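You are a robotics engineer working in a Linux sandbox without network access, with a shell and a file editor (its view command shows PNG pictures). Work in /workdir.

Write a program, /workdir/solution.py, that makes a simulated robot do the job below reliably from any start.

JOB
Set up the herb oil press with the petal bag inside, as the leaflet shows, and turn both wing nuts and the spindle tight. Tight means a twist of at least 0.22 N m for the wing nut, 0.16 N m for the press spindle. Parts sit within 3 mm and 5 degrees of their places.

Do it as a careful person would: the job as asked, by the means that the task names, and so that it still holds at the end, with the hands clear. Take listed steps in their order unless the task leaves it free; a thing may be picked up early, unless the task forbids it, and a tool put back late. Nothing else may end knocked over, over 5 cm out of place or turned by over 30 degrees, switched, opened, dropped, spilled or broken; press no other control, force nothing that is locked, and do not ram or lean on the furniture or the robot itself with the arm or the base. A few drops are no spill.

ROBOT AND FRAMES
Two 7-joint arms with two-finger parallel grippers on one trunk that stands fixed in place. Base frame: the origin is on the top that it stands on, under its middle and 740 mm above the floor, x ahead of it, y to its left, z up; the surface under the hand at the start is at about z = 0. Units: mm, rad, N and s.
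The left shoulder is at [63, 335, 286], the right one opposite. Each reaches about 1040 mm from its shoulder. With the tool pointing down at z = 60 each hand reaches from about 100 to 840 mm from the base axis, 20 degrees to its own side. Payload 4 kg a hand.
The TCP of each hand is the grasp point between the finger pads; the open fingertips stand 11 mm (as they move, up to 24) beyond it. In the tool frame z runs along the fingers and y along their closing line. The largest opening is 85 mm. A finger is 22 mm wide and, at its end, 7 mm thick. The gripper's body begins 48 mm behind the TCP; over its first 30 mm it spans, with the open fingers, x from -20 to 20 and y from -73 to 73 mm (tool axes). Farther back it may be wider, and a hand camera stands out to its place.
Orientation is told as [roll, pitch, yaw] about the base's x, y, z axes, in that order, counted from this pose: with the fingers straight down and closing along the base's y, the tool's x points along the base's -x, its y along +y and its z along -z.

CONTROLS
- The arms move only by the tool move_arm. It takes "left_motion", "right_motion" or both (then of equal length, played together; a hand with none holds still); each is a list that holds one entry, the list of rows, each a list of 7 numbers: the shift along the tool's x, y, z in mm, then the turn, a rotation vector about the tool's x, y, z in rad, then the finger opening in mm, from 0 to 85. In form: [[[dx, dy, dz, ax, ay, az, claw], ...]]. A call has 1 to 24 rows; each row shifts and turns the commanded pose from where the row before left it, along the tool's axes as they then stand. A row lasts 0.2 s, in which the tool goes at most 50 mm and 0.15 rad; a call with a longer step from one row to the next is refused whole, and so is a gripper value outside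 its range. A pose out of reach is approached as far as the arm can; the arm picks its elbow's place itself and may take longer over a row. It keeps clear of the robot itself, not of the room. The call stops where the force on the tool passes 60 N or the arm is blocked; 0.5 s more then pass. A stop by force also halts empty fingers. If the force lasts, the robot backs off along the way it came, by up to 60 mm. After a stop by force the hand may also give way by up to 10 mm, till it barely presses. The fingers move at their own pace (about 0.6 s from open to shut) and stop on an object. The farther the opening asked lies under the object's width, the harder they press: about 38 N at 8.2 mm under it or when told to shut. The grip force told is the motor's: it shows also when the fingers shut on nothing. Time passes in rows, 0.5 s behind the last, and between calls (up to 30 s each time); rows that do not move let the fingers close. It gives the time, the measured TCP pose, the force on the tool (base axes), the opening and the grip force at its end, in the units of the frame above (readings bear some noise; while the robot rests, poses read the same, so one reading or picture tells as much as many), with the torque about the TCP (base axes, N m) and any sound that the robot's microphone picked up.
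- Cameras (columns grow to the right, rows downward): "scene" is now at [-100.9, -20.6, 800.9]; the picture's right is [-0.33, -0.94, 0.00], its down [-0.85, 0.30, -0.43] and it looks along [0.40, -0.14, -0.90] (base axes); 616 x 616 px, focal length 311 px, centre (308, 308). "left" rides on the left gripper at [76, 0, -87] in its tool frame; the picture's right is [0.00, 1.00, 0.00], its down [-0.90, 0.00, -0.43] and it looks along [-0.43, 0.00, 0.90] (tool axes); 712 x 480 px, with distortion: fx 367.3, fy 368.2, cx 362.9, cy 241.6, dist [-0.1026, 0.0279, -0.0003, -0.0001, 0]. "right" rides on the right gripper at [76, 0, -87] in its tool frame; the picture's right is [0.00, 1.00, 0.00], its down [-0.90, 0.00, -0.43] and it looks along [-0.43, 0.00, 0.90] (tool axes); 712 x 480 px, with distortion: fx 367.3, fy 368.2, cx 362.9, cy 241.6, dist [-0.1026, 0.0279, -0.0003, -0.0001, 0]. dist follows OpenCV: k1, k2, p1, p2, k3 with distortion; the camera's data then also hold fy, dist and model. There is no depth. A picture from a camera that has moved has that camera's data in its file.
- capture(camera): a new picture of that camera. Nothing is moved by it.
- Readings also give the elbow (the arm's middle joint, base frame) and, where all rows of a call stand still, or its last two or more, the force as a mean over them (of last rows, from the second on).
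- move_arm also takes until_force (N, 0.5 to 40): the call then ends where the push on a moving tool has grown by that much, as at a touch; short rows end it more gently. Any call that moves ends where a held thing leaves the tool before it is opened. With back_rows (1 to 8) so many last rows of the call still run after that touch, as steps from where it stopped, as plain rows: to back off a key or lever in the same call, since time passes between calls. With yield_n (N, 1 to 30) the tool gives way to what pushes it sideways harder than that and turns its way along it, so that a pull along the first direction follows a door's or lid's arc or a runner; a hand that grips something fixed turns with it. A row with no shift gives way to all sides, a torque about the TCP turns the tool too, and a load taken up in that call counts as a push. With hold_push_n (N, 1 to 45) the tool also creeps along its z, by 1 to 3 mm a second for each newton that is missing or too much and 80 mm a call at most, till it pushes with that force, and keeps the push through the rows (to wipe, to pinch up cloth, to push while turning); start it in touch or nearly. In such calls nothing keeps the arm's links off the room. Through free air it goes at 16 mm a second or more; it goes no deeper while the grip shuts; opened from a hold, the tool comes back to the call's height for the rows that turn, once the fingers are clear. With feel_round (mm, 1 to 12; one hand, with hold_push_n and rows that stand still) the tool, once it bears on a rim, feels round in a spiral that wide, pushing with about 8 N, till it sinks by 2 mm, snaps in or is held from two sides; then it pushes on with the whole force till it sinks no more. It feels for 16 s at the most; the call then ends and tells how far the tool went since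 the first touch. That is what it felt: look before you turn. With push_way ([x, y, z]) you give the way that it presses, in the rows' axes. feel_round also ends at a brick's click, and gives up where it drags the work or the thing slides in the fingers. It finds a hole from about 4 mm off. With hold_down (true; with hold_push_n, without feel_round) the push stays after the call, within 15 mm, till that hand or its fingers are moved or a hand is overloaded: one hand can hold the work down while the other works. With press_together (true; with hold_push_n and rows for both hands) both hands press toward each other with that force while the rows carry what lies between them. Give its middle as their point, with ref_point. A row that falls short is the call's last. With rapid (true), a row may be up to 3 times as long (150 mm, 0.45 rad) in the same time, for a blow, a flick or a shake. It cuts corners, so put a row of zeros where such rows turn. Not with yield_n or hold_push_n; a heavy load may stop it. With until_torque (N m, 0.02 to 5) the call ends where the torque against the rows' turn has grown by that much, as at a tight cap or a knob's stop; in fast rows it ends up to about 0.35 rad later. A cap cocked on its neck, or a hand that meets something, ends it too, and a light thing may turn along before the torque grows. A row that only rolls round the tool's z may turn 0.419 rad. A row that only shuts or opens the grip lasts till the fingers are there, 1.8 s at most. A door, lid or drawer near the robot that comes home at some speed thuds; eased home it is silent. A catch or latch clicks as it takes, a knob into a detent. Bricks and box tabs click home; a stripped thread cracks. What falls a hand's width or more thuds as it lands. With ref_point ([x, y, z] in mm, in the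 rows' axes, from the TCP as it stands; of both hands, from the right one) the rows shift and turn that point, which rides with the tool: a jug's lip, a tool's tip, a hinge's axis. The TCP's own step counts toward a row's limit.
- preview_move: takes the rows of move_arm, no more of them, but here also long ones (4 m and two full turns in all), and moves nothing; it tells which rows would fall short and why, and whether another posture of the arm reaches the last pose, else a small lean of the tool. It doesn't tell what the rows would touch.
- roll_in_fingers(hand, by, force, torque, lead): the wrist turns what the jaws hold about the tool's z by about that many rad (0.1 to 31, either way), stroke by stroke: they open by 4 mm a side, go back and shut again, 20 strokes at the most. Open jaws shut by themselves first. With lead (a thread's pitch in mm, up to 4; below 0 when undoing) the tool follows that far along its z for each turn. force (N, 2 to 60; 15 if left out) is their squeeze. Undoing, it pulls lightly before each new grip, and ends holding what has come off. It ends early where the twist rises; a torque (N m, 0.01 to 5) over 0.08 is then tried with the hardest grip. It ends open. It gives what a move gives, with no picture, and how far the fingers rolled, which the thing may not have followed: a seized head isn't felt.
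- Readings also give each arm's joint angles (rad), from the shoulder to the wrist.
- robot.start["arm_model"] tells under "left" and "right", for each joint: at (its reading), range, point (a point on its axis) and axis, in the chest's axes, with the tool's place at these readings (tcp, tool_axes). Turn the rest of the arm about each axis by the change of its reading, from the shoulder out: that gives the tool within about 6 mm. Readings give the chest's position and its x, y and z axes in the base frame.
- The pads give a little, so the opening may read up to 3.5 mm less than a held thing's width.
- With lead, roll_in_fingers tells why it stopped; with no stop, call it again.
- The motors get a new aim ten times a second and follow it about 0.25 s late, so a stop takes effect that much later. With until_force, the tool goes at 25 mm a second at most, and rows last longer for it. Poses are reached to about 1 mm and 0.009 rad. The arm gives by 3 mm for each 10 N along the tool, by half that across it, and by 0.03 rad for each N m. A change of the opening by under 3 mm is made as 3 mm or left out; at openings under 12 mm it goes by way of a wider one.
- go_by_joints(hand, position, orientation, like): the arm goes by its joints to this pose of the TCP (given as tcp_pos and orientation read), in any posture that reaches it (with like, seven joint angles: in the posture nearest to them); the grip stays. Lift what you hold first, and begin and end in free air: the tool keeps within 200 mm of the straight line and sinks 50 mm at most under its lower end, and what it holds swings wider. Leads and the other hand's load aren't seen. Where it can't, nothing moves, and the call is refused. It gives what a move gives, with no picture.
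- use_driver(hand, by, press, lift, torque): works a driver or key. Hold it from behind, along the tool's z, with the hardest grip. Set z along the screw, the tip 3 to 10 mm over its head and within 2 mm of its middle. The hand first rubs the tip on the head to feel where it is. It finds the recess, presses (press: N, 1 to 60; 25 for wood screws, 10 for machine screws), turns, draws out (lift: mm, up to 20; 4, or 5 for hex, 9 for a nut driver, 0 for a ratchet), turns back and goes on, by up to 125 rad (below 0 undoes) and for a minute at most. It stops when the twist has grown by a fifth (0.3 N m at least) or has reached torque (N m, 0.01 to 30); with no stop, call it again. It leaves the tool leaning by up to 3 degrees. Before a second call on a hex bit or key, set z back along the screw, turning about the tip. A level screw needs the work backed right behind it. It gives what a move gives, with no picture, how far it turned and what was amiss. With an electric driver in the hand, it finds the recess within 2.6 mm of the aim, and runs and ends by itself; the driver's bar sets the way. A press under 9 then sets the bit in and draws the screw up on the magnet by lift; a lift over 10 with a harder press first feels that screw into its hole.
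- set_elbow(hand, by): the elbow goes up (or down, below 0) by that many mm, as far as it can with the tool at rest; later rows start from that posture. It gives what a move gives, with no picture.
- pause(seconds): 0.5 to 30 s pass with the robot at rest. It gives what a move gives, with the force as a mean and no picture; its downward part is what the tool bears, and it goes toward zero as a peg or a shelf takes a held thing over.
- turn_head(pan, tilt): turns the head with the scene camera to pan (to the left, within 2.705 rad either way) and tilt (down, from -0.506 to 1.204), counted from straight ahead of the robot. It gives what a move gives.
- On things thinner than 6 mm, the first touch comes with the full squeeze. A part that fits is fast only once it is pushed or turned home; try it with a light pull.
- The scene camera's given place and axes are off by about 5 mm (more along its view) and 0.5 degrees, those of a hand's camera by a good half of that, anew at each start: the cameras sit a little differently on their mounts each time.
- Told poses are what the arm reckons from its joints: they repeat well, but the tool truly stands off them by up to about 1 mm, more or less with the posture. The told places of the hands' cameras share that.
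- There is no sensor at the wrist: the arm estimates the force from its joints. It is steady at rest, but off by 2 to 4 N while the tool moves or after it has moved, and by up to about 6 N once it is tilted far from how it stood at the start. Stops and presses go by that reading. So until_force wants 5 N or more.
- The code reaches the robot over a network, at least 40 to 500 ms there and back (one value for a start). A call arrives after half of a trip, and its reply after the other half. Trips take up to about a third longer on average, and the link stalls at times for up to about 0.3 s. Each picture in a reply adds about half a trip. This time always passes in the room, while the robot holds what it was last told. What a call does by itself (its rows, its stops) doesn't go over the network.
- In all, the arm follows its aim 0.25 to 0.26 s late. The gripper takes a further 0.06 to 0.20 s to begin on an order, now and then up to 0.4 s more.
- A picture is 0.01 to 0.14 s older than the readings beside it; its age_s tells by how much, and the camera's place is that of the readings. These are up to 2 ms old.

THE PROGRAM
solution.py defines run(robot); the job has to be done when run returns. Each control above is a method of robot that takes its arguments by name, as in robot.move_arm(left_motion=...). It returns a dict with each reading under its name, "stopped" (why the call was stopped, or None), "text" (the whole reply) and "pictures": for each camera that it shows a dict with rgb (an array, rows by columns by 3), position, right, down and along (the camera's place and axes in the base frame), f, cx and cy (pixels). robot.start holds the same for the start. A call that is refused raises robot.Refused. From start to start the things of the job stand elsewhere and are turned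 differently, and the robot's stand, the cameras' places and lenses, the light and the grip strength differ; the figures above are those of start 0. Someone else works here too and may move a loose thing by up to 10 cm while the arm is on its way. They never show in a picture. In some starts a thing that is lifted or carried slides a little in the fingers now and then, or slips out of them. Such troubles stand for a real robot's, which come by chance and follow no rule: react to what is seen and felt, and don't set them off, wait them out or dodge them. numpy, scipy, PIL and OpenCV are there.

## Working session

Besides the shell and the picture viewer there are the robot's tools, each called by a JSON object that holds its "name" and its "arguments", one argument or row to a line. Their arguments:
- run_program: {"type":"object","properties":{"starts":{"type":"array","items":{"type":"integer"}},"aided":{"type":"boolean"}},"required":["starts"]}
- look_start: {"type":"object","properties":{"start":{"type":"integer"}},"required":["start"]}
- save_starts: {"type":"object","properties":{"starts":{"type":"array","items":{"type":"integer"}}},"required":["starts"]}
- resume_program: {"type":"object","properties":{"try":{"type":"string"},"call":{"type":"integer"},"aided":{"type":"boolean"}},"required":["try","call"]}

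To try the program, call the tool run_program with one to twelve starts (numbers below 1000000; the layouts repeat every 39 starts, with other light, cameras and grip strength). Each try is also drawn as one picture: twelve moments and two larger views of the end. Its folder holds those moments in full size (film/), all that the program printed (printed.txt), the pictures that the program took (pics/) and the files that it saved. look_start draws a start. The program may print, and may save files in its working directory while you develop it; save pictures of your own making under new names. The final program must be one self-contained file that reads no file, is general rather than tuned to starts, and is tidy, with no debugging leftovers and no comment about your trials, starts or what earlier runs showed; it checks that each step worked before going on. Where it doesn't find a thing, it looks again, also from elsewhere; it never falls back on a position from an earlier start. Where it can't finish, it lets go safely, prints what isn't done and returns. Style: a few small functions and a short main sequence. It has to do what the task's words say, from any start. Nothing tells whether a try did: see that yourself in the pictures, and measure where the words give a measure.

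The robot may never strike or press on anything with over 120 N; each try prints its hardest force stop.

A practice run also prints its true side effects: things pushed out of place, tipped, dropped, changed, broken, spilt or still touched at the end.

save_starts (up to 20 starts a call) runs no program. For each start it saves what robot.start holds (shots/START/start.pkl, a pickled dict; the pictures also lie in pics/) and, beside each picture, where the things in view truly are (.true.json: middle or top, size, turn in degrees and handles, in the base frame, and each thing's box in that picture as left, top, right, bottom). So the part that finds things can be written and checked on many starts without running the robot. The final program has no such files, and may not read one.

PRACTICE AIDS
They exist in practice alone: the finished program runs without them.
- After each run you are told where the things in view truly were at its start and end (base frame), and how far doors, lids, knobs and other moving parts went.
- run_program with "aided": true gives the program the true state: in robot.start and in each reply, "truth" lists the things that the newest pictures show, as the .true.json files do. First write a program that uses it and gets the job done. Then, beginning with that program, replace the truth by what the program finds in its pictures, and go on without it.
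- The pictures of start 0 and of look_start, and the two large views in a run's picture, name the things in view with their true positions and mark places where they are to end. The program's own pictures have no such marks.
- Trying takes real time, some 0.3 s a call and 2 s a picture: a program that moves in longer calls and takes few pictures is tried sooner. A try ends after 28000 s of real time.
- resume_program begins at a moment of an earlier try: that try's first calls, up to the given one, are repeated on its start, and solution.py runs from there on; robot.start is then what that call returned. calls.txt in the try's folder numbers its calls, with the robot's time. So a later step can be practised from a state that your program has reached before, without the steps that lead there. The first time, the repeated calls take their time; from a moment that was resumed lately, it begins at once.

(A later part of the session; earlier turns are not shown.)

```bash
cd /workdir; ls; wc -l src/*.py; cat src/01_shapes.py
```

```text
dev
env.sh
pics
pr.sh
runs
shots
solution.py
src
start0
tab.py
v
  250 src/01_shapes.py
  148 src/02_arm.py
  388 src/03_vision.py
  330 src/04_plan.py
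  232 src/05_job.py
 1348 total
"""Sets up the herb oil press as its leaflet shows, then turns both wing nuts and the spindle tight.

Every thing is a small solid model.  The models are fitted to the cameras' pictures, and grasps and
paths are planned among them.  Units are mm, rad, N and N m; a pose is a 4 x 4 matrix in the base frame.
"""
from collections import Counter
from contextlib import suppress
from dataclasses import dataclass, field, replace
from functools import cached_property
from itertools import product

import cv2
import numpy as np
from scipy import ndimage
from scipy.optimize import least_squares
from scipy.spatial.transform import Rotation

X, Y, Z = np.eye(3)


class Trouble(Exception):
    """A step did not go as planned."""


# ---------------------------------------------------------------- poses

def pose(at=(0, 0, 0), turn=(0, 0, 0)):
    """The pose with this place and this rotation vector (or matrix)."""
    result = np.eye(4)
    turn = np.asarray(turn, float)
    result[:3, :3] = turn if turn.ndim == 2 else cv2.Rodrigues(turn)[0]
    result[:3, 3] = at
    return result


def moved(frame, points):
    """Points of a frame (or of many frames) in the axes that the frame is given in."""
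    return np.asarray(points) @ np.swapaxes(frame[..., :3, :3], -1, -2) + frame[..., None, :3, 3]


def rotation(frame):
    return Rotation.from_matrix(frame[..., :3, :3]).as_rotvec()


def unit(vectors):
    return vectors / (np.linalg.norm(vectors, axis=-1, keepdims=True) + 1e-12)


def apart(a, b):
    return float(np.linalg.norm(a[:3, 3] - b[:3, 3]))


def lean(frame):
    """The angle between a frame's z axis and the vertical, whichever way it points."""
    return np.arccos(np.clip(np.abs(frame[..., 2, 2]), 0, 1))


def raised(frame, by):
    return pose(by * Z) @ frame


inverse = np.linalg.inv


# ---------------------------------------------------------------- solid models

class Prism:
    """A convex outline, or a circle with a bore, drawn out along z."""

    def __init__(self, low, high, radius=0, bore=0, outline=None, frame=None, colour=None):
        self.low, self.high, self.radius, self.bore, self.colour = low, high, radius, bore, colour
        self.frame = pose() if frame is None else frame
        self.round = outline is None
        self.outline = polygon(radius, 28) if self.round else np.array(outline, float)
        sides = unit(np.roll(self.outline, -1, axis=0) - self.outline)
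        self.normals = np.c_[sides[:, 1], -sides[:, 0]]
        self.offsets = (self.normals * self.outline).sum(1)
        self.corners = moved(self.frame, [(*xy, z) for z in (low, high) for xy in self.outline])

    def distance(self, points):
        local = (points - self.frame[:3, 3]) @ self.frame[:3, :3]
        if self.round:
            reach = np.hypot(local[..., 0], local[..., 1])
            side = np.maximum(reach - self.radius, self.bore - reach) if self.bore else reach - self.radius
        else:
            side = (local[..., :2] @ self.normals.T - self.offsets).max(-1)
        end = np.maximum(self.low - local[..., 2], local[..., 2] - self.high)
        return np.where((side > 0) & (end > 0), np.hypot(side, end), np.maximum(side, end))

    def hides(self, points, eyes, skin=0.25):
        """Whether the lines from points to eyes pass through the solid."""
        start = (points - self.frame[:3, 3]) @ self.frame[:3, :3]
        way = (eyes - points) @ self.frame[:3, :3] + 1e-6
        low, high = ((z - start[..., 2]) / way[..., 2] for z in (self.low + skin, self.high - skin))
        enter, leave = np.maximum(np.minimum(low, high), 0), np.minimum(np.maximum(low, high), 1)
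        if not self.round:
            rates = way[..., :2] @ self.normals.T
            crossings = (self.offsets - skin - start[..., :2] @ self.normals.T) / rates
            return (np.maximum(enter, np.where(rates < 0, crossings, 0).max(-1))
                    < np.minimum(leave, np.where(rates > 0, crossings, 1).min(-1)))
        speed = way[..., 0] ** 2 + way[..., 1] ** 2
        nearest = -(start[..., 0] * way[..., 0] + start[..., 1] * way[..., 1]) / speed
        miss = start[..., 0] ** 2 + start[..., 1] ** 2 - nearest ** 2 * speed
        wall, bore = (np.sqrt(np.maximum(radius ** 2 - miss, 0) / speed)
                      for radius in (self.radius - skin, self.bore and self.bore + skin))
        enter, leave = np.maximum(enter - nearest, -wall), np.minimum(leave - nearest, wall)
        return (enter < leave) & ((enter < -bore) | (leave > bore))

    @cached_property
    def creases(self):
        """The sharp edges, cut into short pieces."""
        counts = {radius: int(np.clip(2 * radius, 10, 64)) for radius in (self.radius, self.bore) if radius}
        loops = [polygon(radius / np.cos(np.pi / count), count) for radius, count in counts.items()]
        lines = [((*a, z), (*b, z)) for loop in loops or [self.outline] for z in (self.low, self.high)
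                 for a, b in zip(loop, np.roll(loop, -1, axis=0))]
        if not self.round:
            lines += [((*xy, self.low), (*xy, self.high)) for xy in self.outline]
        return np.vstack([pieces(*ends) for ends in lines]) if not self.round else np.array(lines)

    def edges(self, eyes):
        """For each eye, the two ends of each piece of the sharp edges and of the round side's outline."""
        lines = np.broadcast_to(self.creases, (len(eyes), *self.creases.shape))
        if self.round:
            local = (eyes - self.frame[:3, 3]) @ self.frame[:3, :3]
            spread = np.arccos(np.minimum(self.radius / np.hypot(local[:, 0], local[:, 1]), 1))
            angles = np.arctan2(local[:, 1], local[:, 0]) + np.array([spread, -spread])
            feet = self.radius * np.stack([np.cos(angles), np.sin(angles), 0 * angles], -1)
            lines = np.concatenate([lines, *(feet[:, :, None, None] + pieces(self.low * Z, self.high * Z))], 1)
        return lines @ self.frame[:3, :3].T + self.frame[:3, 3]


def pieces(a, b):
    points = np.linspace(a, b, int(np.clip(np.linalg.norm(np.subtract(a, b)) / 3.5, 1, 24)) + 1)
    return np.stack([points[:-1], points[1:]], 1)


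def polygon(radius, count):
    angles = np.arange(count) * 2 * np.pi / count
    return radius * np.c_[np.cos(angles), np.sin(angles)]


def block(length, width, low, high, x=0, y=0, colour=None):
    outline = np.array([(-1, -1), (1, -1), (1, 1), (-1, 1)]) * (length / 2, width / 2)
    return Prism(low, high, outline=outline + (x, y), colour=colour)


def rod(radius, low, high, x=0, y=0, bore=0, colour=None):
    return Prism(low, high, radius, bore, frame=pose((x, y, 0)), colour=colour)


def upright(outline, thickness, yaw=0.0, colour=None):
    """An outline in the x-z plane, drawn out along y."""
    return Prism(-thickness / 2, thickness / 2, outline=outline, colour=colour,
                 frame=pose(turn=yaw * Z) @ pose(turn=np.pi / 2 * X))


POST_X, POST_TOP, SHOULDER_TOP, PLATE_TOP, BOARD_TOP = 70, 140, 61, 12, 9
HOLDER = pose((85, 40, BOARD_TOP))
WING = [(7, 1.3), (20.6, 9.2), (20.6, 20.6), (17.8, 22.4), (13.6, 22.4), (7, 11.2)]
SHAPES = {
    "base": [block(179.8, 119.6, 0, 10.3, colour="green"), rod(50.7, 10.3, 16, bore=45.9),
             *(rod(radius, low, high, x) for x in (-POST_X, POST_X)
               for radius, low, high in ((9, 10.3, SHOULDER_TOP), (3.95, SHOULDER_TOP, 137), (3, 137, POST_TOP)))],
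    "dish": [rod(45, 0, 26, bore=42, colour="white"), rod(42, 0, 3.5, colour="white"), rod(23, 3.5, 10, colour="white")],
    "cylinder": [rod(28.9, 0, 63.8, bore=25.9, colour="dark")],
    "bag": [rod(22, 4.5, 31.5, colour="yellow"), rod(18.5, 0.5, 35.5, colour="yellow")],
    "piston": [rod(22.5, 0, 2.5), rod(25, 2.5, 10, colour="brown"), rod(10, 10, 46, colour="brown")],
    "sleeve": [rod(8.9, 0, 49.7, bore=4.2, colour="dark")],
    "crossbar": [block(171.9, 29.8, 0, 13.9, colour="green"), rod(6.4, 0, 13.9),
                 *(rod(4.6, 0, 13.9, x) for x in (-POST_X, POST_X))],
    "nut": [rod(8.7, 0, 11.6, bore=3.9, colour="yellow"), *(upright(WING, 4.6, yaw, "yellow") for yaw in (0, np.pi))],
    "spindle": [rod(5.8, 0, 56), rod(10, 56, 64.3, colour="dark"),
                Prism(64.3, 81.7, outline=polygon(23.5, 6), colour="dark"), rod(18, 81.7, 83.5, colour="dark")],
    "board": [block(270, 240, 0, BOARD_TOP, colour="board")],
    "holder": [rod(16, 0, 28, bore=6.8)],
    "pegs": [*(rod(3.5, BOARD_TOP, 23, x, 75) for x in (-75, 0)),
             *(block(10, 60, BOARD_TOP, 17, x, -80) for x in (-40, 40))],
    "column": [rod(55, 0, 330)],
    "idle arm": [rod(58, 250, 770), rod(85, 550, 950, 280)],
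    "leaflet": [upright([(-96.5, 0), (96.5, 0), (0, 265)], 420)],
}


class Thing:
    """A solid model at a pose."""

    def __init__(self, kind, frame, prisms=None):
        self.kind, self.pose, self.prisms = kind, frame, prisms or SHAPES[kind]
        self.corners = np.vstack([prism.corners for prism in self.prisms])
        self.centre = (self.corners.min(0) + self.corners.max(0)) / 2
        self.radius = np.linalg.norm(self.corners - self.centre, axis=1).max()

    def at(self, frame):
        return Thing(self.kind, frame, self.prisms)

    def skin(self):
        """Points along the sharp edges."""
        return np.vstack([moved(prism.frame, prism.creases[::3, 0]) for prism in self.prisms])

    @property
    def middle(self):
        return moved(self.pose, [self.centre])[0]

    def hides(self, points, eye):
        """Whether the thing stands between points and an eye."""
        rays, aim = unit(points - eye), self.middle - eye
        hidden = (rays @ aim) ** 2 > aim @ aim - self.radius ** 2
        if hidden.any():
            local, eye = moved(inverse(self.pose), points[hidden]), moved(inverse(self.pose), [eye])
            hidden[hidden] = np.any([prism.hides(local, eye) for prism in self.prisms], 0)
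        return hidden

    def distance(self, points, within=40.0):
        """How far points are from the solid (negative inside); exact only up to `within`."""
        local = (points - self.pose[:3, 3]) @ self.pose[:3, :3]
        result = np.full(local.shape[:-1], within)
        for prism in self.prisms:
            near = ((local > prism.corners.min(0) - within) & (local < prism.corners.max(0) + within)).all(-1)
            if near.any():
                result[near] = np.minimum(result[near], prism.distance(local[near]))
        return result


def distance(things, points, within=40.0):
    result = np.full(np.shape(points)[:-1], within)
    for thing in things:
        result = np.minimum(result, thing.distance(points, within))
    return result


def fingertip(opening):
    """How far the fingertips stand beyond the TCP; the fingers swing on links 57 mm long."""
    return np.sqrt(57.0 ** 2 - (opening / 2 - 5.3) ** 2) - 32.6


def hand_spheres(opening):
    """The hand as rows of x, y, z and radius in the tool frame; the finger pads are bare points."""
    tip, y = fingertip(opening), opening / 2
    finger = [(x, y + out, tip - back, 0) for x in np.linspace(-11, 11, 7) for out in (0, 6.5)
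              for back in (0, 4, 8, 13, 19, 25, 31, 37) if abs(x) == 11 or back == 0 or out == 0 and x == 0]
    finger += [(x, y + 9, tip - back, 3.5) for x in (-4, 4) for back in (10, 16, 22, 28, 34, 40)]
    finger += [(x, y + out, tip - back, 7) for x in (-9, 0, 9) for out, back in ((7, 45), (16, 49), (25, 52))]
    knuckle = np.array([56 + 0.08 * opening, -62 - 0.27 * opening])
    finger += [(x, *(share * knuckle + (1 - share) * np.array([y + 25, tip - 52])), 9)
               for x in (-7, 7) for share in (0.33, 0.67, 1)]
    body = [(x, side, -64, 16) for x in (-6, 6) for side in (-18, 0, 18)] + [(0, side, -85, 22) for side in (-22, 22)]
    body += [(0, 0, z, 44) for z in range(-120, -330, -35)]
    body += [(-42, side, z, 16) for side in (-8, 8) for z in (-93, -109)]
    body += [(79, 0, -98, 22), (52, 0, -113, 12)] + [(60, side, -152, 24) for side in (-28, 0, 28)]
    return np.array(finger + [(x, -side, z, r) for x, side, z, r in finger] + body)
```

```bash
cd /workdir; cat src/02_arm.py
```

```text
# ---------------------------------------------------------------- the arms

UPPER_ARM, FOREARM, HAND_LENGTH = 420.8, 314.3, 309.5
DOWN = pose(turn=np.pi * Y)
JOINT_LIMITS = np.array([(-2.2, 2.2), (-1.2, 1.6), (0.35, 2.47), (-1.5, 1.5), (0.3, 1.92), (-2.85, 2.85)])
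WIDE_OPEN = 85
CAMERA, SIGHT = np.array([76, 0, -87]), np.array([-0.43, 0, 0.9])


def line(a, b, step=45.0, turn_step=0.14):
    """Poses along the straight way from a to b, without a."""
    turn = rotation(inverse(a) @ b)
    count = int(max(1, np.ceil(apart(a, b) / step), np.ceil(np.linalg.norm(turn) / turn_step)))
    return [pose(a[:3, 3] + share * (b[:3, 3] - a[:3, 3]), a[:3, :3] @ pose(turn=share * turn)[:3, :3])
            for share in np.arange(1, count + 1) / count]


class Arm:
    """One arm.  It is planned for as a six-joint arm whose elbow stays up."""

    def __init__(self, robot, name):
        self.robot, self.name = robot, name
        self.shoulder = np.add(robot.start["chest position"], robot.start["arm_model"][name]["point"][1])
        self.side = np.sign(self.shoulder[1])
        self.home = pose((*self.shoulder[:2] + 260 * X[:2], 580), np.pi * Z) @ DOWN
        self.idle = Thing("idle arm", pose(self.shoulder * (1, 1, 0)))
        self.reading, self.opening, self.mount, self.load = robot.start, WIDE_OPEN, pose(), None

    def read(self, what):
        return np.array(self.reading[f"{self.name}_{what}"], float)

    @property
    def tool(self):
        return pose(self.read("tcp_pos"), Rotation.from_euler("xyz", self.read("orientation")).as_matrix()) @ DOWN

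    def joints(self, tools):
        """Swing, shoulder, elbow and three wrist angles for tool poses."""
        wrist = tools[..., :3, 3] - HAND_LENGTH * tools[..., :3, 2] - self.shoulder
        swing = np.arctan2(wrist[..., 1], wrist[..., 0])
        elbow = np.arccos(np.clip(((wrist ** 2).sum(-1) - UPPER_ARM ** 2 - FOREARM ** 2)
                                  / (2 * UPPER_ARM * FOREARM), -1, 1))
        shoulder = (np.arctan2(np.hypot(wrist[..., 0], wrist[..., 1]), wrist[..., 2])
                    - np.arctan2(FOREARM * np.sin(elbow), UPPER_ARM + FOREARM * np.cos(elbow)))
        forearm = Rotation.from_euler("ZY", np.c_[swing.ravel(), (shoulder + elbow).ravel()]).inv().as_matrix()
        rest = forearm.reshape(swing.shape + (3, 3)) @ tools[..., :3, :3] * (-1, -1, 1)
        return np.stack([swing, shoulder, elbow, np.arctan2(rest[..., 1, 2], rest[..., 0, 2]),
                         np.arccos(np.clip(rest[..., 2, 2], -1, 1)), np.arctan2(rest[..., 2, 1], -rest[..., 2, 0])], -1)

    def present_joints(self):
        """The joints of the present pose, with the roll on the side of its range where the wrist truly is."""
        joints = self.joints(self.tool)
        joints[5] += 2 * np.pi * np.round((self.side * self.read("joint angles")[6] - joints[5]) / (2 * np.pi))
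        return joints

    def reaches(self, tools):
        joints = self.joints(tools)
        return ((joints > JOINT_LIMITS[:, 0]) & (joints < JOINT_LIMITS[:, 1])).all(-1)

    def links(self, joints):
        """The elbow's and the wrist's place."""
        def along(angle):
            return np.stack([np.sin(angle) * np.cos(joints[..., 0]), np.sin(angle) * np.sin(joints[..., 0]),
                             np.cos(angle)], -1)
        elbow = self.shoulder + UPPER_ARM * along(joints[..., 1])
        return elbow, elbow + FOREARM * along(joints[..., 1] + joints[..., 2])

    def tool_at(self, joints):
        turn = (Rotation.from_euler("ZY", (joints[0], joints[1] + joints[2]))
                * Rotation.from_euler("ZYZ", joints[3:] + (0, 0, np.pi))).as_matrix()
        return pose(self.links(joints)[1] + HAND_LENGTH * turn[:, 2], turn)

    def swing(self, start, end):
        """Poses along the way on which all joints turn evenly, in steps that fit a row."""
        fine = np.array([self.tool_at(start + share * (end - start)) for share in np.linspace(0, 1, 21)])
        steps = inverse(fine[:-1]) @ fine[1:]
        rows = np.maximum(np.linalg.norm(steps[:, :3, 3], axis=1) / 45, np.linalg.norm(rotation(steps), axis=1) / 0.135)
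        rows = np.r_[0, np.cumsum(rows + 1e-9)]
        shares = np.interp(np.linspace(0, rows[-1], int(rows[-1]) + 2)[1:], rows, np.linspace(0, 1, 21))
        return [self.tool_at(start + share * (end - start)) for share in shares]

    def rows(self, tools):
        tools = np.array([self.tool, *tools])
        steps = inverse(tools[:-1]) @ tools[1:]
        return np.c_[steps[:, :3, 3], rotation(steps), np.full(len(steps), self.opening)].tolist()

    def call(self, control, **arguments):
        self.reading = getattr(self.robot, control)(**arguments)
        return self.reading["stopped"]

    def move(self, tools, **how):
        """Takes the tool through these poses; gives the reason if that was cut short."""
        for first in range(0, len(tools), 24):
            stopped = self.call("move_arm", **{f"{self.name}_motion": [self.rows(tools[first:first + 24])]}, **how)
            if stopped:
                return stopped
        return None

    def follow(self, tools):
        """Moves through free air."""
        stopped = self.move(tools)
        if stopped or apart(self.tool, tools[-1]) > 12:
            raise Trouble(f"the {self.name} arm did not get through: {stopped or 'it fell short'}")

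    def straight(self, goal, step=30.0):
        self.follow(line(self.tool, goal, step))

    def settle(self, goal, tip=(0, 0, 0)):
        """Brings a point of the tool as near to its place at a goal as the arm can; it moves in whole millimetres."""
        self.straight(goal, 15)
        for _ in range(2):
            off = (moved(goal, [tip]) - moved(self.tool, [tip]))[0]
            if np.abs(off * (1, 1, 0.7)).max() > 0.6:
                self.follow([pose(np.round(off)) @ self.tool])

    def grip(self, opening):
        self.opening = float(np.clip(opening, 0, WIDE_OPEN))
        self.move([self.tool])
        return float(self.read("opening"))

    def roll(self, angle, then=None, **how):
        """Rolls the tool about its z; the fingers may then be given another opening."""
        count = int(np.ceil(abs(angle) / 0.41))
        rows = [[0, 0, 0, 0, 0, angle / count, self.opening]] * count
        if then is not None:
            self.opening = then
            rows.append([0, 0, 0, 0, 0, 0, then])
        return self.call("move_arm", **{f"{self.name}_motion": [rows]}, **how)

    def look(self):
        picture = self.robot.capture(camera=self.name)["pictures"][self.name]
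        return View(picture, self.mount, hand_model(self.tool, self.read("opening")))

    def unfold(self):
        """Draws the hand up and in, and brings the arm home in the posture that it is planned for."""
        self.move(line(self.tool, raised(self.tool, 40)))
        self.move(line(self.tool, pose((380, np.clip(self.tool[1, 3], -450, 450), 390), self.tool[:3, :3])))
        swing, shoulder, elbow, *wrist = self.joints(self.home)
        like = [-self.side * swing, shoulder, 0, elbow, self.side * wrist[0], wrist[1], self.side * wrist[2]]
        self.call("go_by_joints", hand=self.name, position=self.home[:3, 3].tolist(), orientation=[0, 0, np.pi],
                  like=[float(angle) for angle in like])

    def raise_elbow(self):
        """Brings the elbow back up if it has wandered to a side."""
        off = np.linalg.norm(self.links(self.joints(self.tool))[0] - self.read("elbow"))
        if off > 60:
            self.call("set_elbow", hand=self.name, by=float(off))
```

```bash
cd /workdir; cat src/03_vision.py
```

```text
# ---------------------------------------------------------------- pictures

EDGE_BINS = 8
IN_PLACE = np.zeros((1, 3))
CHANCE = 0.35      # about this share of a misplaced model's edges meets an edge all the same
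WOOD = (0.21, 0.32)
PALETTE = {        # the logarithms of red / green, green / blue and brightness against the table's, and their spreads
    "wood": ((0, 0, -0.05), (0.05, 0.07, 0.25)),
    "board": ((-0.27, -0.25, -0.08), (0.05, 0.06, 0.22)),
    "white": ((-0.2, -0.3, 0.54), (0.05, 0.06, 0.2)),
    "dark": ((-0.22, -0.27, -0.9), (0.05, 0.06, 0.3)),
    "brown": ((0.01, -0.15, -0.85), (0.06, 0.07, 0.3)),
    "green": ((-0.49, -0.14, -0.35), (0.07, 0.06, 0.3)),
    "yellow": ((0.04, 0.45, -0.3), (0.08, 0.16, 0.4)),
}


def hand_model(tool, opening):
    """What of a hand hides things from its camera."""
    tip, y = fingertip(opening), opening / 2
    sides = [prism for side in (-1, 1) for prism in (block(26, 16, tip - 45, tip + 1.5, y=side * (y + 7)),
                                                     block(42, 70, -100, tip - 36, y=side * (y + 32)))]
    return Thing("hand", tool, [*sides, block(44, 90, -100, -46)])


class View:
    """A picture without distortion, and where it was taken from."""

    def __init__(self, picture, mount=None, hand=None):
        axes = Rotation.from_matrix(np.c_[picture["right"], picture["down"], picture["along"]]).as_matrix()
        self.told, self.mount, self.hand = pose(picture["position"], axes), pose() if mount is None else mount, hand
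        self.focal = np.array([picture["f"], picture.get("fy", picture["f"])])
        self.centre = np.array([picture["cx"], picture["cy"]]) - 0.5
        lens = np.c_[np.r_[np.diag(self.focal), [[0, 0]]], [*self.centre, 1]]
        self.rgb = cv2.undistort(np.float32(picture["rgb"]), lens, np.array(picture.get("dist", [0] * 5), float))
        self.smooth = cv2.GaussianBlur(self.rgb, (0, 0), 0.8)
        self.size = np.array(self.rgb.shape[1::-1])

    @property
    def pose(self):
        return self.told @ self.mount

    @property
    def eye(self):
        return self.pose[:3, 3]

    def project(self, points):
        local = (points - self.eye) @ self.pose[:3, :3]
        return local[..., :2] / np.maximum(local[..., 2:], 1) * self.focal + self.centre

    def slopes(self, points):
        """How the pixels of points change as the points move: 2 x 3 numbers for each."""
        return np.stack([self.project(points + 0.5 * axis) - self.project(points - 0.5 * axis) for axis in (X, Y, Z)], -1)

    def shows(self, points, things=()):
        """Which points are in the picture and not behind the hand or one of the things."""
        pixels = self.project(points)
        shown = ((pixels > 4) & (pixels < self.size - 5)).all(-1)
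        for thing in [*things, *filter(None, [self.hand])]:
            shown[shown] = ~thing.hides(points[shown], self.eye)
        return shown

    def uncovered(self, room):
        """Which pixels look onto the table past the hand and the known things."""
        columns, rows = (np.arange(1.5, size, 4) for size in self.size)
        rays = np.c_[(grid(columns, rows) - self.centre) / self.focal, np.ones(len(columns) * len(rows))] @ self.pose[:3, :3].T
        points = self.eye + rays * self.eye[2] / np.maximum(-rays[:, 2:], 0.2)
        shown = (self.shows(points, room.obstacles()) & (room.to_walls(points) > 5)).reshape(len(columns), -1)
        return cv2.resize(cv2.erode(np.float32(shown.T), np.ones((3, 3))), tuple(self.size))

    def sample(self, image, pixels):
        flat = np.float32(pixels).reshape(-1, pixels.shape[-2], 2)
        values = cv2.remap(image, flat, None, cv2.INTER_LINEAR, borderMode=cv2.BORDER_REPLICATE)
        return values.reshape(pixels.shape[:-1] + image.shape[2:])

    @cached_property
    def colours(self):
        """Each pixel's place in the palette, which is counted from the table's colour in this picture."""
        tones = np.log(self.smooth + 12) @ np.float32([(1, 0, 1 / 3), (-1, 1, 1 / 3), (0, -1, 1 / 3)])
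        table = grid(np.arange(0, 620, 12), np.arange(-600, 600, 12), [0])
        samples, wood = self.sample(tones, self.project(table[self.shows(table), None]))[:, 0], np.array([*WOOD, 5])
        for reach in (0.17, 0.1):
            near = np.linalg.norm(samples[:, :2] - wood[:2], axis=1) < reach
            wood = np.median(samples[near], 0) if near.sum() > 10 else wood
        return np.argmin([(((tones - np.float32(wood + tone)) / np.float32(spread)) ** 2).sum(-1)
                          for tone, spread in PALETTE.values()], 0).astype(np.uint8)

    def coloured(self, colour):
        return np.float32(self.colours == list(PALETTE).index(colour))

    @cached_property
    def edginess(self):
        """For each direction across an edge, how sure it is (0 to 1) that a pixel lies on such an edge."""
        dx, dy = (cv2.Scharr(self.smooth, -1, *order) / 32 for order in ((1, 0), (0, 1)))
        xx, yy, xy = (dx * dx).mean(2), (dy * dy).mean(2), (dx * dy).mean(2)
        strength = np.sqrt(xx + yy) / (cv2.blur(self.smooth.mean(2), (5, 5)) + 40)
        strength = np.maximum(strength - 0.6 * cv2.blur(strength, (7, 7)), 0)
        sure = strength ** 2 / (strength ** 2 + 0.016 ** 2)
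        across = np.arctan2(2 * xy, xx - yy)
        return np.array([sure * np.exp(2.5 * (np.cos(across - angle) - 1))
                         for angle in np.arange(EDGE_BINS, dtype=np.float32) * np.float32(2 * np.pi / EDGE_BINS)])


def seen_edges(thing, frames, view, others=()):
    """For each frame: the middles of the thing's edge pieces, their normals in the picture, and their weights.

    A weight is the piece's visible length in pixels; a crease between two visible faces counts for less.
    """
    eyes, lines, creased = moved(inverse(frames), [view.eye]), [], []
    for prism in thing.prisms:
        lines.append(prism.edges(eyes[:, 0]))
        creased.append(prism.distance(lines[-1].mean(2) + unit(lines[-1].mean(2) - eyes)) < -0.01)
    lines = np.concatenate(lines, 1)
    middles, ends = lines.mean(2), [view.project(moved(frames, lines[:, :, end])) for end in (0, 1)]
    points = moved(frames, middles)
    shown = ~np.any([prism.hides(middles, eyes) for prism in thing.prisms], 0)
    shown[shown] = view.shows(points[shown], others)
    along = ends[1] - ends[0]
    return points, unit(along[..., ::-1] * (1, -1)), np.linalg.norm(along, axis=-1) * shown * np.where(np.hstack(creased), 0.2, 1)


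def edge_bins(normals):
    return np.round(np.arctan2(normals[..., 1], normals[..., 0]) * EDGE_BINS / np.pi).astype(int) % EDGE_BINS


def edge_support(thing, frames, shifts, views, others, slack):
    """For each frame and shift, the length of the model's edges that have an edge within `slack` mm, and of all in view."""
    found, length = np.zeros((len(frames), len(shifts))), np.full((len(frames), 1), 1e-6)
    middle = moved(frames, [thing.centre]).mean((0, 1))
    for view in views:
        points, normals, weights = seen_edges(thing, frames, view, others)
        if not weights.any():
            continue
        keep = np.argsort(-weights, axis=1)[:, :(weights > 0).sum(1).max()]
        pixels, bins, weights = (values[np.arange(len(frames))[:, None], keep] for values in
                                 (np.clip(view.project(points), 0, view.size - 1), edge_bins(normals), weights))
        slopes = view.slopes(middle)
        steps, scale = np.round(shifts @ slopes.T).astype(int), np.linalg.norm(slopes, 2)
        reach, pad = int(np.clip(round(slack * scale), 1, 6)), np.abs(steps).max() + 1
        low, high = pixels.min((0, 1)).astype(int), pixels.max((0, 1)).astype(int) + 2 * pad + 1
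        window = np.pad(view.edginess[:, max(low[1] - pad, 0):high[1] - pad, max(low[0] - pad, 0):high[0] - pad],
                        [(0, 0), *((max(pad - low[i], 0), pad + 1) for i in (1, 0))])
        window = np.array([cv2.blur(cv2.dilate(layer, np.ones((2 * reach + 1,) * 2, np.uint8)), (3, 3)) for layer in window])
        columns, rows = np.moveaxis(np.round(pixels).astype(int) - low + pad, -1, 0)
        index = (bins * window.shape[1] + rows) * window.shape[2] + columns
        values = window.ravel()[index[:, None] + (steps @ (1, window.shape[2]))[:, None]]
        found += (values @ np.float32(weights)[..., None])[..., 0] / scale
        length += weights.sum(1, keepdims=True) / scale
    return found, length


def edge_offsets(view, pixels, normals, reach):
    """How far along their normals from pixels the picture's nearest clear edge lies, and how clear it is."""
    offsets = np.arange(-reach - 1.5, reach + 1.6, 0.5)
    colours = view.sample(view.smooth, pixels[:, None] + offsets[:, None] * normals[:, None])
    contrast = np.linalg.norm(colours[:, 2:] - colours[:, :-2], axis=-1)
    before, here, after, offsets = contrast[:, :-2], contrast[:, 1:-1], contrast[:, 2:], offsets[2:-2]
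    sure = here / (here + 0.05 * (colours.mean((1, 2))[:, None] + 40))
    merit = np.where((here >= before) & (here > after), sure ** 3 * np.exp(-1.5 * (offsets / reach) ** 2), 0)
    best = np.arange(len(pixels)), merit.argmax(1)
    between = 0.25 * (after - before)[best] / np.maximum((2 * here - before - after)[best], 1e-6)
    return offsets[best[1]] + np.clip(between, -0.25, 0.25), sure[best] ** 3 * (merit[best] > 0)


FREE, UPRIGHT, FLAT = np.eye(6), np.eye(6)[[0, 1, 2, 5]], np.eye(6)[[0, 1, 5]]


def refine(thing, frame, views, others=(), freedom=FREE):
    """Moves a frame till the model's edges lie on the pictures'; `freedom` has the twists about its middle that are allowed."""
    for slack in (4.5, 3.3, 2.5, 1.8, 1.3, 1, 0.8):
        middle, found = moved(frame, [thing.centre])[0], []
        for view in views:
            points, normals, lengths = (values[0] for values in seen_edges(thing, frame[None], view, others))
            points, normals, lengths = points[lengths > 0], normals[lengths > 0], lengths[lengths > 0]
            if len(points):
                reach = np.clip(slack * np.linalg.norm(view.slopes(middle), 2), 1.5, 10)
                pulls = (normals[:, None] @ view.slopes(points))[:, 0]
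                offsets, sure = edge_offsets(view, view.project(points), normals, reach)
                found.append((np.c_[pulls, np.cross(points - middle, pulls) / 20] @ freedom.T, offsets,
                              sure * lengths, np.full(len(points), reach)))
        if not found:
            break
        (rows, offsets, weights, reaches), step = map(np.concatenate, zip(*found)), np.zeros(len(freedom))
        for strictness in (1, 2, 3):
            weighted = rows.T * (weights / (1 + (strictness * (offsets - rows @ step) / reaches) ** 2) ** 2)
            step = np.linalg.solve(weighted @ rows + 0.3 * np.eye(len(freedom)), weighted @ offsets)
        twist = step @ freedom
        frame = pose(middle + twist[:3], twist[3:] / 20) @ pose(-middle) @ frame
    return frame


def grid(*axes):
    return np.stack(np.meshgrid(*axes, indexing="ij"), -1).reshape(-1, len(axes))


def evidence(found, length):
    return found - CHANCE * length


def best_frames(thing, frames, shifts, views, others, slack, count):
    """The frames that fit the pictures best, each at its best shift, as (evidence, frame)."""
    merits = evidence(*edge_support(thing, frames, shifts, views, others, slack))
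    return [(merits[i].max(), pose(shifts[merits[i].argmax()]) @ frames[i]) for i in np.argsort(-merits.max(1))[:count]]


def support(thing, views, others=()):
    """The share of the thing's visible edges that the pictures show where the model has them."""
    found, length = edge_support(thing, thing.pose[None], IN_PLACE, views, others, 0.7)
    return float(found[0, 0] / length[0, 0])


def best_fit(thing, guesses, views, others=(), freedom=FREE):
    """The thing at that one of the rated guesses which fits best once refined."""
    fits = np.array([refine(thing, frame, views, others, freedom) for _, frame in guesses])
    return thing.at(best_frames(thing, fits, IN_PLACE, views, others, 0.7, 1)[0][1])


def calibrate(views, base):
    """Finds how a hand's camera truly sits on its mount, and where the base is, from views of it all round."""
    marks, steps = base.corners[[0, 1, 2, 3, -1, -56 * 3 - 1]], np.arange(-33, 34, 3)
    for _ in range(2):
        starts = np.array([base.pose @ pose(z * Z, yaw * Z) for z in (-8, 0, 8) for yaw in (-0.05, 0, 0.05)])
        fits = [best_fit(base, best_frames(base, starts, grid(steps, steps, [0]), [view], (), 1.5, 3), [view]) for view in views]
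        seen = [(view.told, inverse(view.pose) @ fit.pose) for view, fit in zip(views, fits) if support(fit, [view]) > 0.72]
        if len(seen) < 3:
            return False

        def unpacked(x):
            return pose(x[:3], x[3:6] / 100), base.pose @ pose((*x[6:8], 0), x[8] / 100 * Z)

        def misses(x):
            mount, frame = unpacked(x)
            apart_by = [moved(told @ mount @ local, marks) - moved(frame, marks) for told, local in seen]
            return np.r_[np.ravel(apart_by), 0.05 * x[:3], 0.5 * x[3:6]]

        result = least_squares(misses, np.zeros(9), loss="soft_l1")
        views[0].mount[:], base.pose = unpacked(result.x)
        if len(seen) == len(views) and np.abs(result.fun[:-6]).max() < 2:
            break
    return np.abs(result.fun[:-6]).max() < 3


LEANING, LYING = [(0.33, 0)], [(1.2, 0), (1.57, 0)]
ATTITUDES = {                                           # how things come to rest: tilt, and spin about their own axis
    "dish": [(0, 0), *LEANING, (np.pi, 0)],
    "cylinder": [(0, 0), *LEANING, *LYING],
    "bag": [(0, 0), *LEANING, *LYING],
    "piston": [(0, 0), *LEANING, (1.6, 0), (1.95, 0)],
    "sleeve": [(0, 0), *LYING],
    "crossbar": [(0, 0), (0.15, 0), (0.3, 0), (0.35, np.pi / 2), (1.57, np.pi / 2)],
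    "nut": [(0, 0), (np.pi, 0), *((tilt, np.pi / 2 + roll) for tilt in (1.2, 1.57, 1.9) for roll in (-0.3, 0.3))],
    "spindle": [(0, 0), (1.15, 0.52), (1.33, 0.52), (1.33, 0), (1.55, 0.52), (np.pi, 0)],
}


def search(kind, spot, views, others):
    """The thing of this kind that fits the pictures best with its coloured part about a spot on the table."""
    thing, guesses = Thing(kind, pose()), []
    steps = 3 * (np.arange(-8, 9) if kind == "cylinder" else np.arange(-5, 6))
    shifts = grid(steps, steps, (0, BOARD_TOP, 17)[:2 + (kind == "crossbar")])
    marked = np.vstack([prism.corners for prism in thing.prisms if prism.colour]).mean(0)
    for tilt, spin in ATTITUDES[kind]:
        count = 1 if np.sin(tilt) < 0.01 and all(prism.round for prism in thing.prisms) else int(np.clip(thing.radius, 24, 72))
        turns = Rotation.from_euler("ZYZ", grid(np.arange(count) * 2 * np.pi / count, [tilt], [spin])).as_matrix()
        frames = np.array([pose((*(spot[:2] - (turn @ marked)[:2]), -(thing.corners @ turn[2]).min()), turn) for turn in turns])
        guesses += best_frames(thing, frames, shifts, views, others, 1.8, 2)
    guesses = sorted(guesses, key=lambda guess: -guess[0])[:10]
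    for _ in range(int(thing.radius / 22)):
        guesses = best_frames(thing, np.array([frame for _, frame in guesses]), grid(steps, steps, [0]), views, others, 1.8, 10)
    return best_fit(thing, guesses[:6], views, others)


def likely_spots(kind, views, room):
    """Places on the table where the views agree on the kind's colour, or on detail that no known thing explains."""
    model = Thing(kind, pose())
    colour = next(prism.colour for prism in model.prisms if prism.colour)
    axes = np.arange(60, room.back, 4), np.arange(room.right, room.left, 4), (18, 35, 75)
    points, sums = grid(*axes).reshape(len(axes[0]), -1, 3), 0
    for view in views:
        unknown = view.uncovered(room)
        cue = view.coloured(colour) + cv2.blur(view.edginess.max(0), (5, 5))
        sums = sums + view.sample(np.dstack([cue * unknown, unknown]), view.project(points))
    sums = sums.reshape(len(axes[0]), -1, 3, 2)
    blur = min(model.radius, 50) / 10
    rating = ndimage.gaussian_filter(sums[..., 0] / (sums[..., 1] + 1), (blur, blur, 0)).max(2)
    peaks = np.argwhere(rating == ndimage.maximum_filter(rating, 7))
    peaks = sorted(peaks, key=lambda peak: -rating[tuple(peak)])[:7]
    return [(rating[i, j], np.array([axes[0][i], axes[1][j], 20.0])) for i, j in peaks]


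def best_rectangles(top_view, size, count=1):
    """The poses of rectangles inside which a top view of the table is high, and around which it is low."""
    reach = int(np.hypot(*size) / 8) + 8
    cells, ratings = 4 * grid(*[np.arange(-reach, reach + 1)] * 2), []
    yaws = np.arange(-np.pi / 2, np.pi / 2, 0.05)
    for yaw in yaws:
        beyond = (np.abs(cells @ pose(turn=yaw * Z)[:2, :2]) - np.divide(size, 2)).max(1).reshape(2 * reach + 1, -1)
        inside, around = (beyond < 0) & (beyond > -40), (beyond > 0) & (beyond < 20)
        ratings.append(cv2.filter2D(top_view, -1, inside / inside.sum() - around / around.sum()))
    ratings, found = np.array(ratings), []
    for _ in range(count):
        turn, i, j = np.unravel_index(ratings.argmax(), ratings.shape)
        found.append(pose(TOP_VIEW[i, j], yaws[turn] * Z))
        ratings[:, np.linalg.norm(TOP_VIEW - TOP_VIEW[i, j], axis=-1) < min(size)] = -np.inf
    return found


TOP_VIEW = grid(np.arange(0, 900, 4), np.arange(-900, 900, 4), [5]).reshape(225, 450, 3)


def read_scene(view):
    """The table's edges, the press base, the boards and the leaflet, from a picture of the head's camera."""
    wood, board, green = (view.sample(view.coloured(colour), view.project(TOP_VIEW)) for colour in ("wood", "board", "green"))
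    patches = ndimage.label(ndimage.binary_opening(wood > 0.5, iterations=2))[0]
    table = TOP_VIEW[np.bincount(patches.ravel())[patches] * (patches > 0) > 1200]
    (_, right, _), (back, left, _) = np.percentile(table, (0.3, 99.7), axis=0)
    things = [Thing("base", raised(best_rectangles(green, (180, 120))[0], -5))]
    things += [Thing("board", raised(frame, -5)) for frame in best_rectangles(board - wood, (270, 240), 2)]
    leaflet, steps = Thing("leaflet", pose()), np.arange(-15, 16, 6)
    frames = np.array([pose((x, y, 0), yaw * Z) for x, y, yaw in grid(np.arange(back - 85, 380, -36), np.arange(right + 200, left - 200, 36), (-0.1, 0, 0.1))])
    things.append(best_fit(leaflet, best_frames(leaflet, frames, grid(steps, steps, [0]), [view], (), 5, 4), [view], (), FLAT))
    return Room(things, back, right, left)


def nearest_views(views, spot, room, count=3):
    """The views that show a spot best."""
    shown = [view for view in views if view.shows(spot + 20 * np.array([X, -X, Y, -Y]), room.all("column", "leaflet")).all()]
    return sorted(shown, key=lambda view: np.linalg.norm(view.eye - spot) + 3 * np.linalg.norm((view.eye - spot)[:2]))[:count]


def refit(thing, views, room, span, freedom=FLAT):
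    """The thing at the place within a span of its last one where it fits the pictures best."""
    others, steps = room.obstacles(thing), np.linspace(-span, span, 11)
    starts = np.array([thing.pose @ pose(turn=yaw * Z) for yaw in np.linspace(-0.4, 0.4, 5) * span / thing.radius])
    return best_fit(thing, best_frames(thing, starts, grid(steps, steps, [0]), views, others, span / 8, 3), views, others, freedom)


def find_fixtures(views, room):
    """Fits the boards and the leaflet closely, and finds the board that bears the spindle's holder and the pegs."""
    for thing in room.all("board", "leaflet"):
        thing.pose = refit(thing, views, room, 40 if thing.kind == "leaflet" else 15).pose
    frames = np.array([board.pose @ pose(turn=yaw * Z) for board in room.all("board") for yaw in (0, np.pi)])
    frame = best_frames(Thing("pegs", pose()), frames, IN_PLACE, views, room.obstacles(), 1.5, 1)[0][1]
    room.things += [Thing("pegs", frame), Thing("holder", frame @ HOLDER)]


PARTS = {"crossbar": 1, "dish": 1, "piston": 1, "bag": 1, "nut": 2, "cylinder": 1, "spindle": 1, "sleeve": 2}
FAIR = {"bag": 0.4, "spindle": 0.52, "sleeve": 0.66}      # the least support of a true fit, where it isn't 0.58


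def convincing(fit, views, room, share=1.0, instead_of=None):
    return support(fit, views, room.obstacles(instead_of)) > share * FAIR.get(fit.kind, 0.58)


def identify(room, views):
    """Adds to the room those of the missing parts that the pictures show."""
    for kind, count in PARTS.items():
        for _ in range(count - len(room.all(kind))):
            fits = []
            for rating, spot in likely_spots(kind, views, room):
                near = nearest_views(views, spot, room)
                thing = near and search(kind, spot, near, room.obstacles())
                if thing and convincing(thing, near, room) and distance(room.obstacles(), thing.middle[None])[0] > 0:
                    fits.append((support(thing, near, room.obstacles()) + 0.3 * rating, thing))
                    if convincing(thing, near, room, 1.22):
                        break
            room.things += [thing for _, thing in sorted(fits, key=lambda fit: fit[0])[-1:]]


def merit(thing, views, room, without):
    return best_frames(thing, thing.pose[None], IN_PLACE, views, room.obstacles(without), 0.7, 1)[0][0]


def fit_closely(thing, views, room):
    """The pose at which a part fits close pictures best; quite upright, if it is nearly so."""
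    others = room.obstacles(thing)
    marked = moved(thing.pose, np.vstack([prism.corners for prism in thing.prisms if prism.colour])).mean(0)
    fits = [refit(thing, views, room, 6, FREE), search(thing.kind, marked, views, others)]
    best = max(fits, key=lambda fit: merit(fit, views, room, thing))
    frame = turned_over(best) if thing.kind in REVERSIBLE and best.pose[2, 2] < 0 else best.pose
    if frame[2, 2] > 0.93:
        erect = pose(best.middle, np.arctan2(frame[1, 0], frame[0, 0]) * Z) @ pose(-thing.centre)
        erect = thing.at(refine(thing, erect, views, others, UPRIGHT))
        if merit(erect, views, room, thing) > 0.93 * merit(best, views, room, thing):
            return erect.pose
    return frame
```

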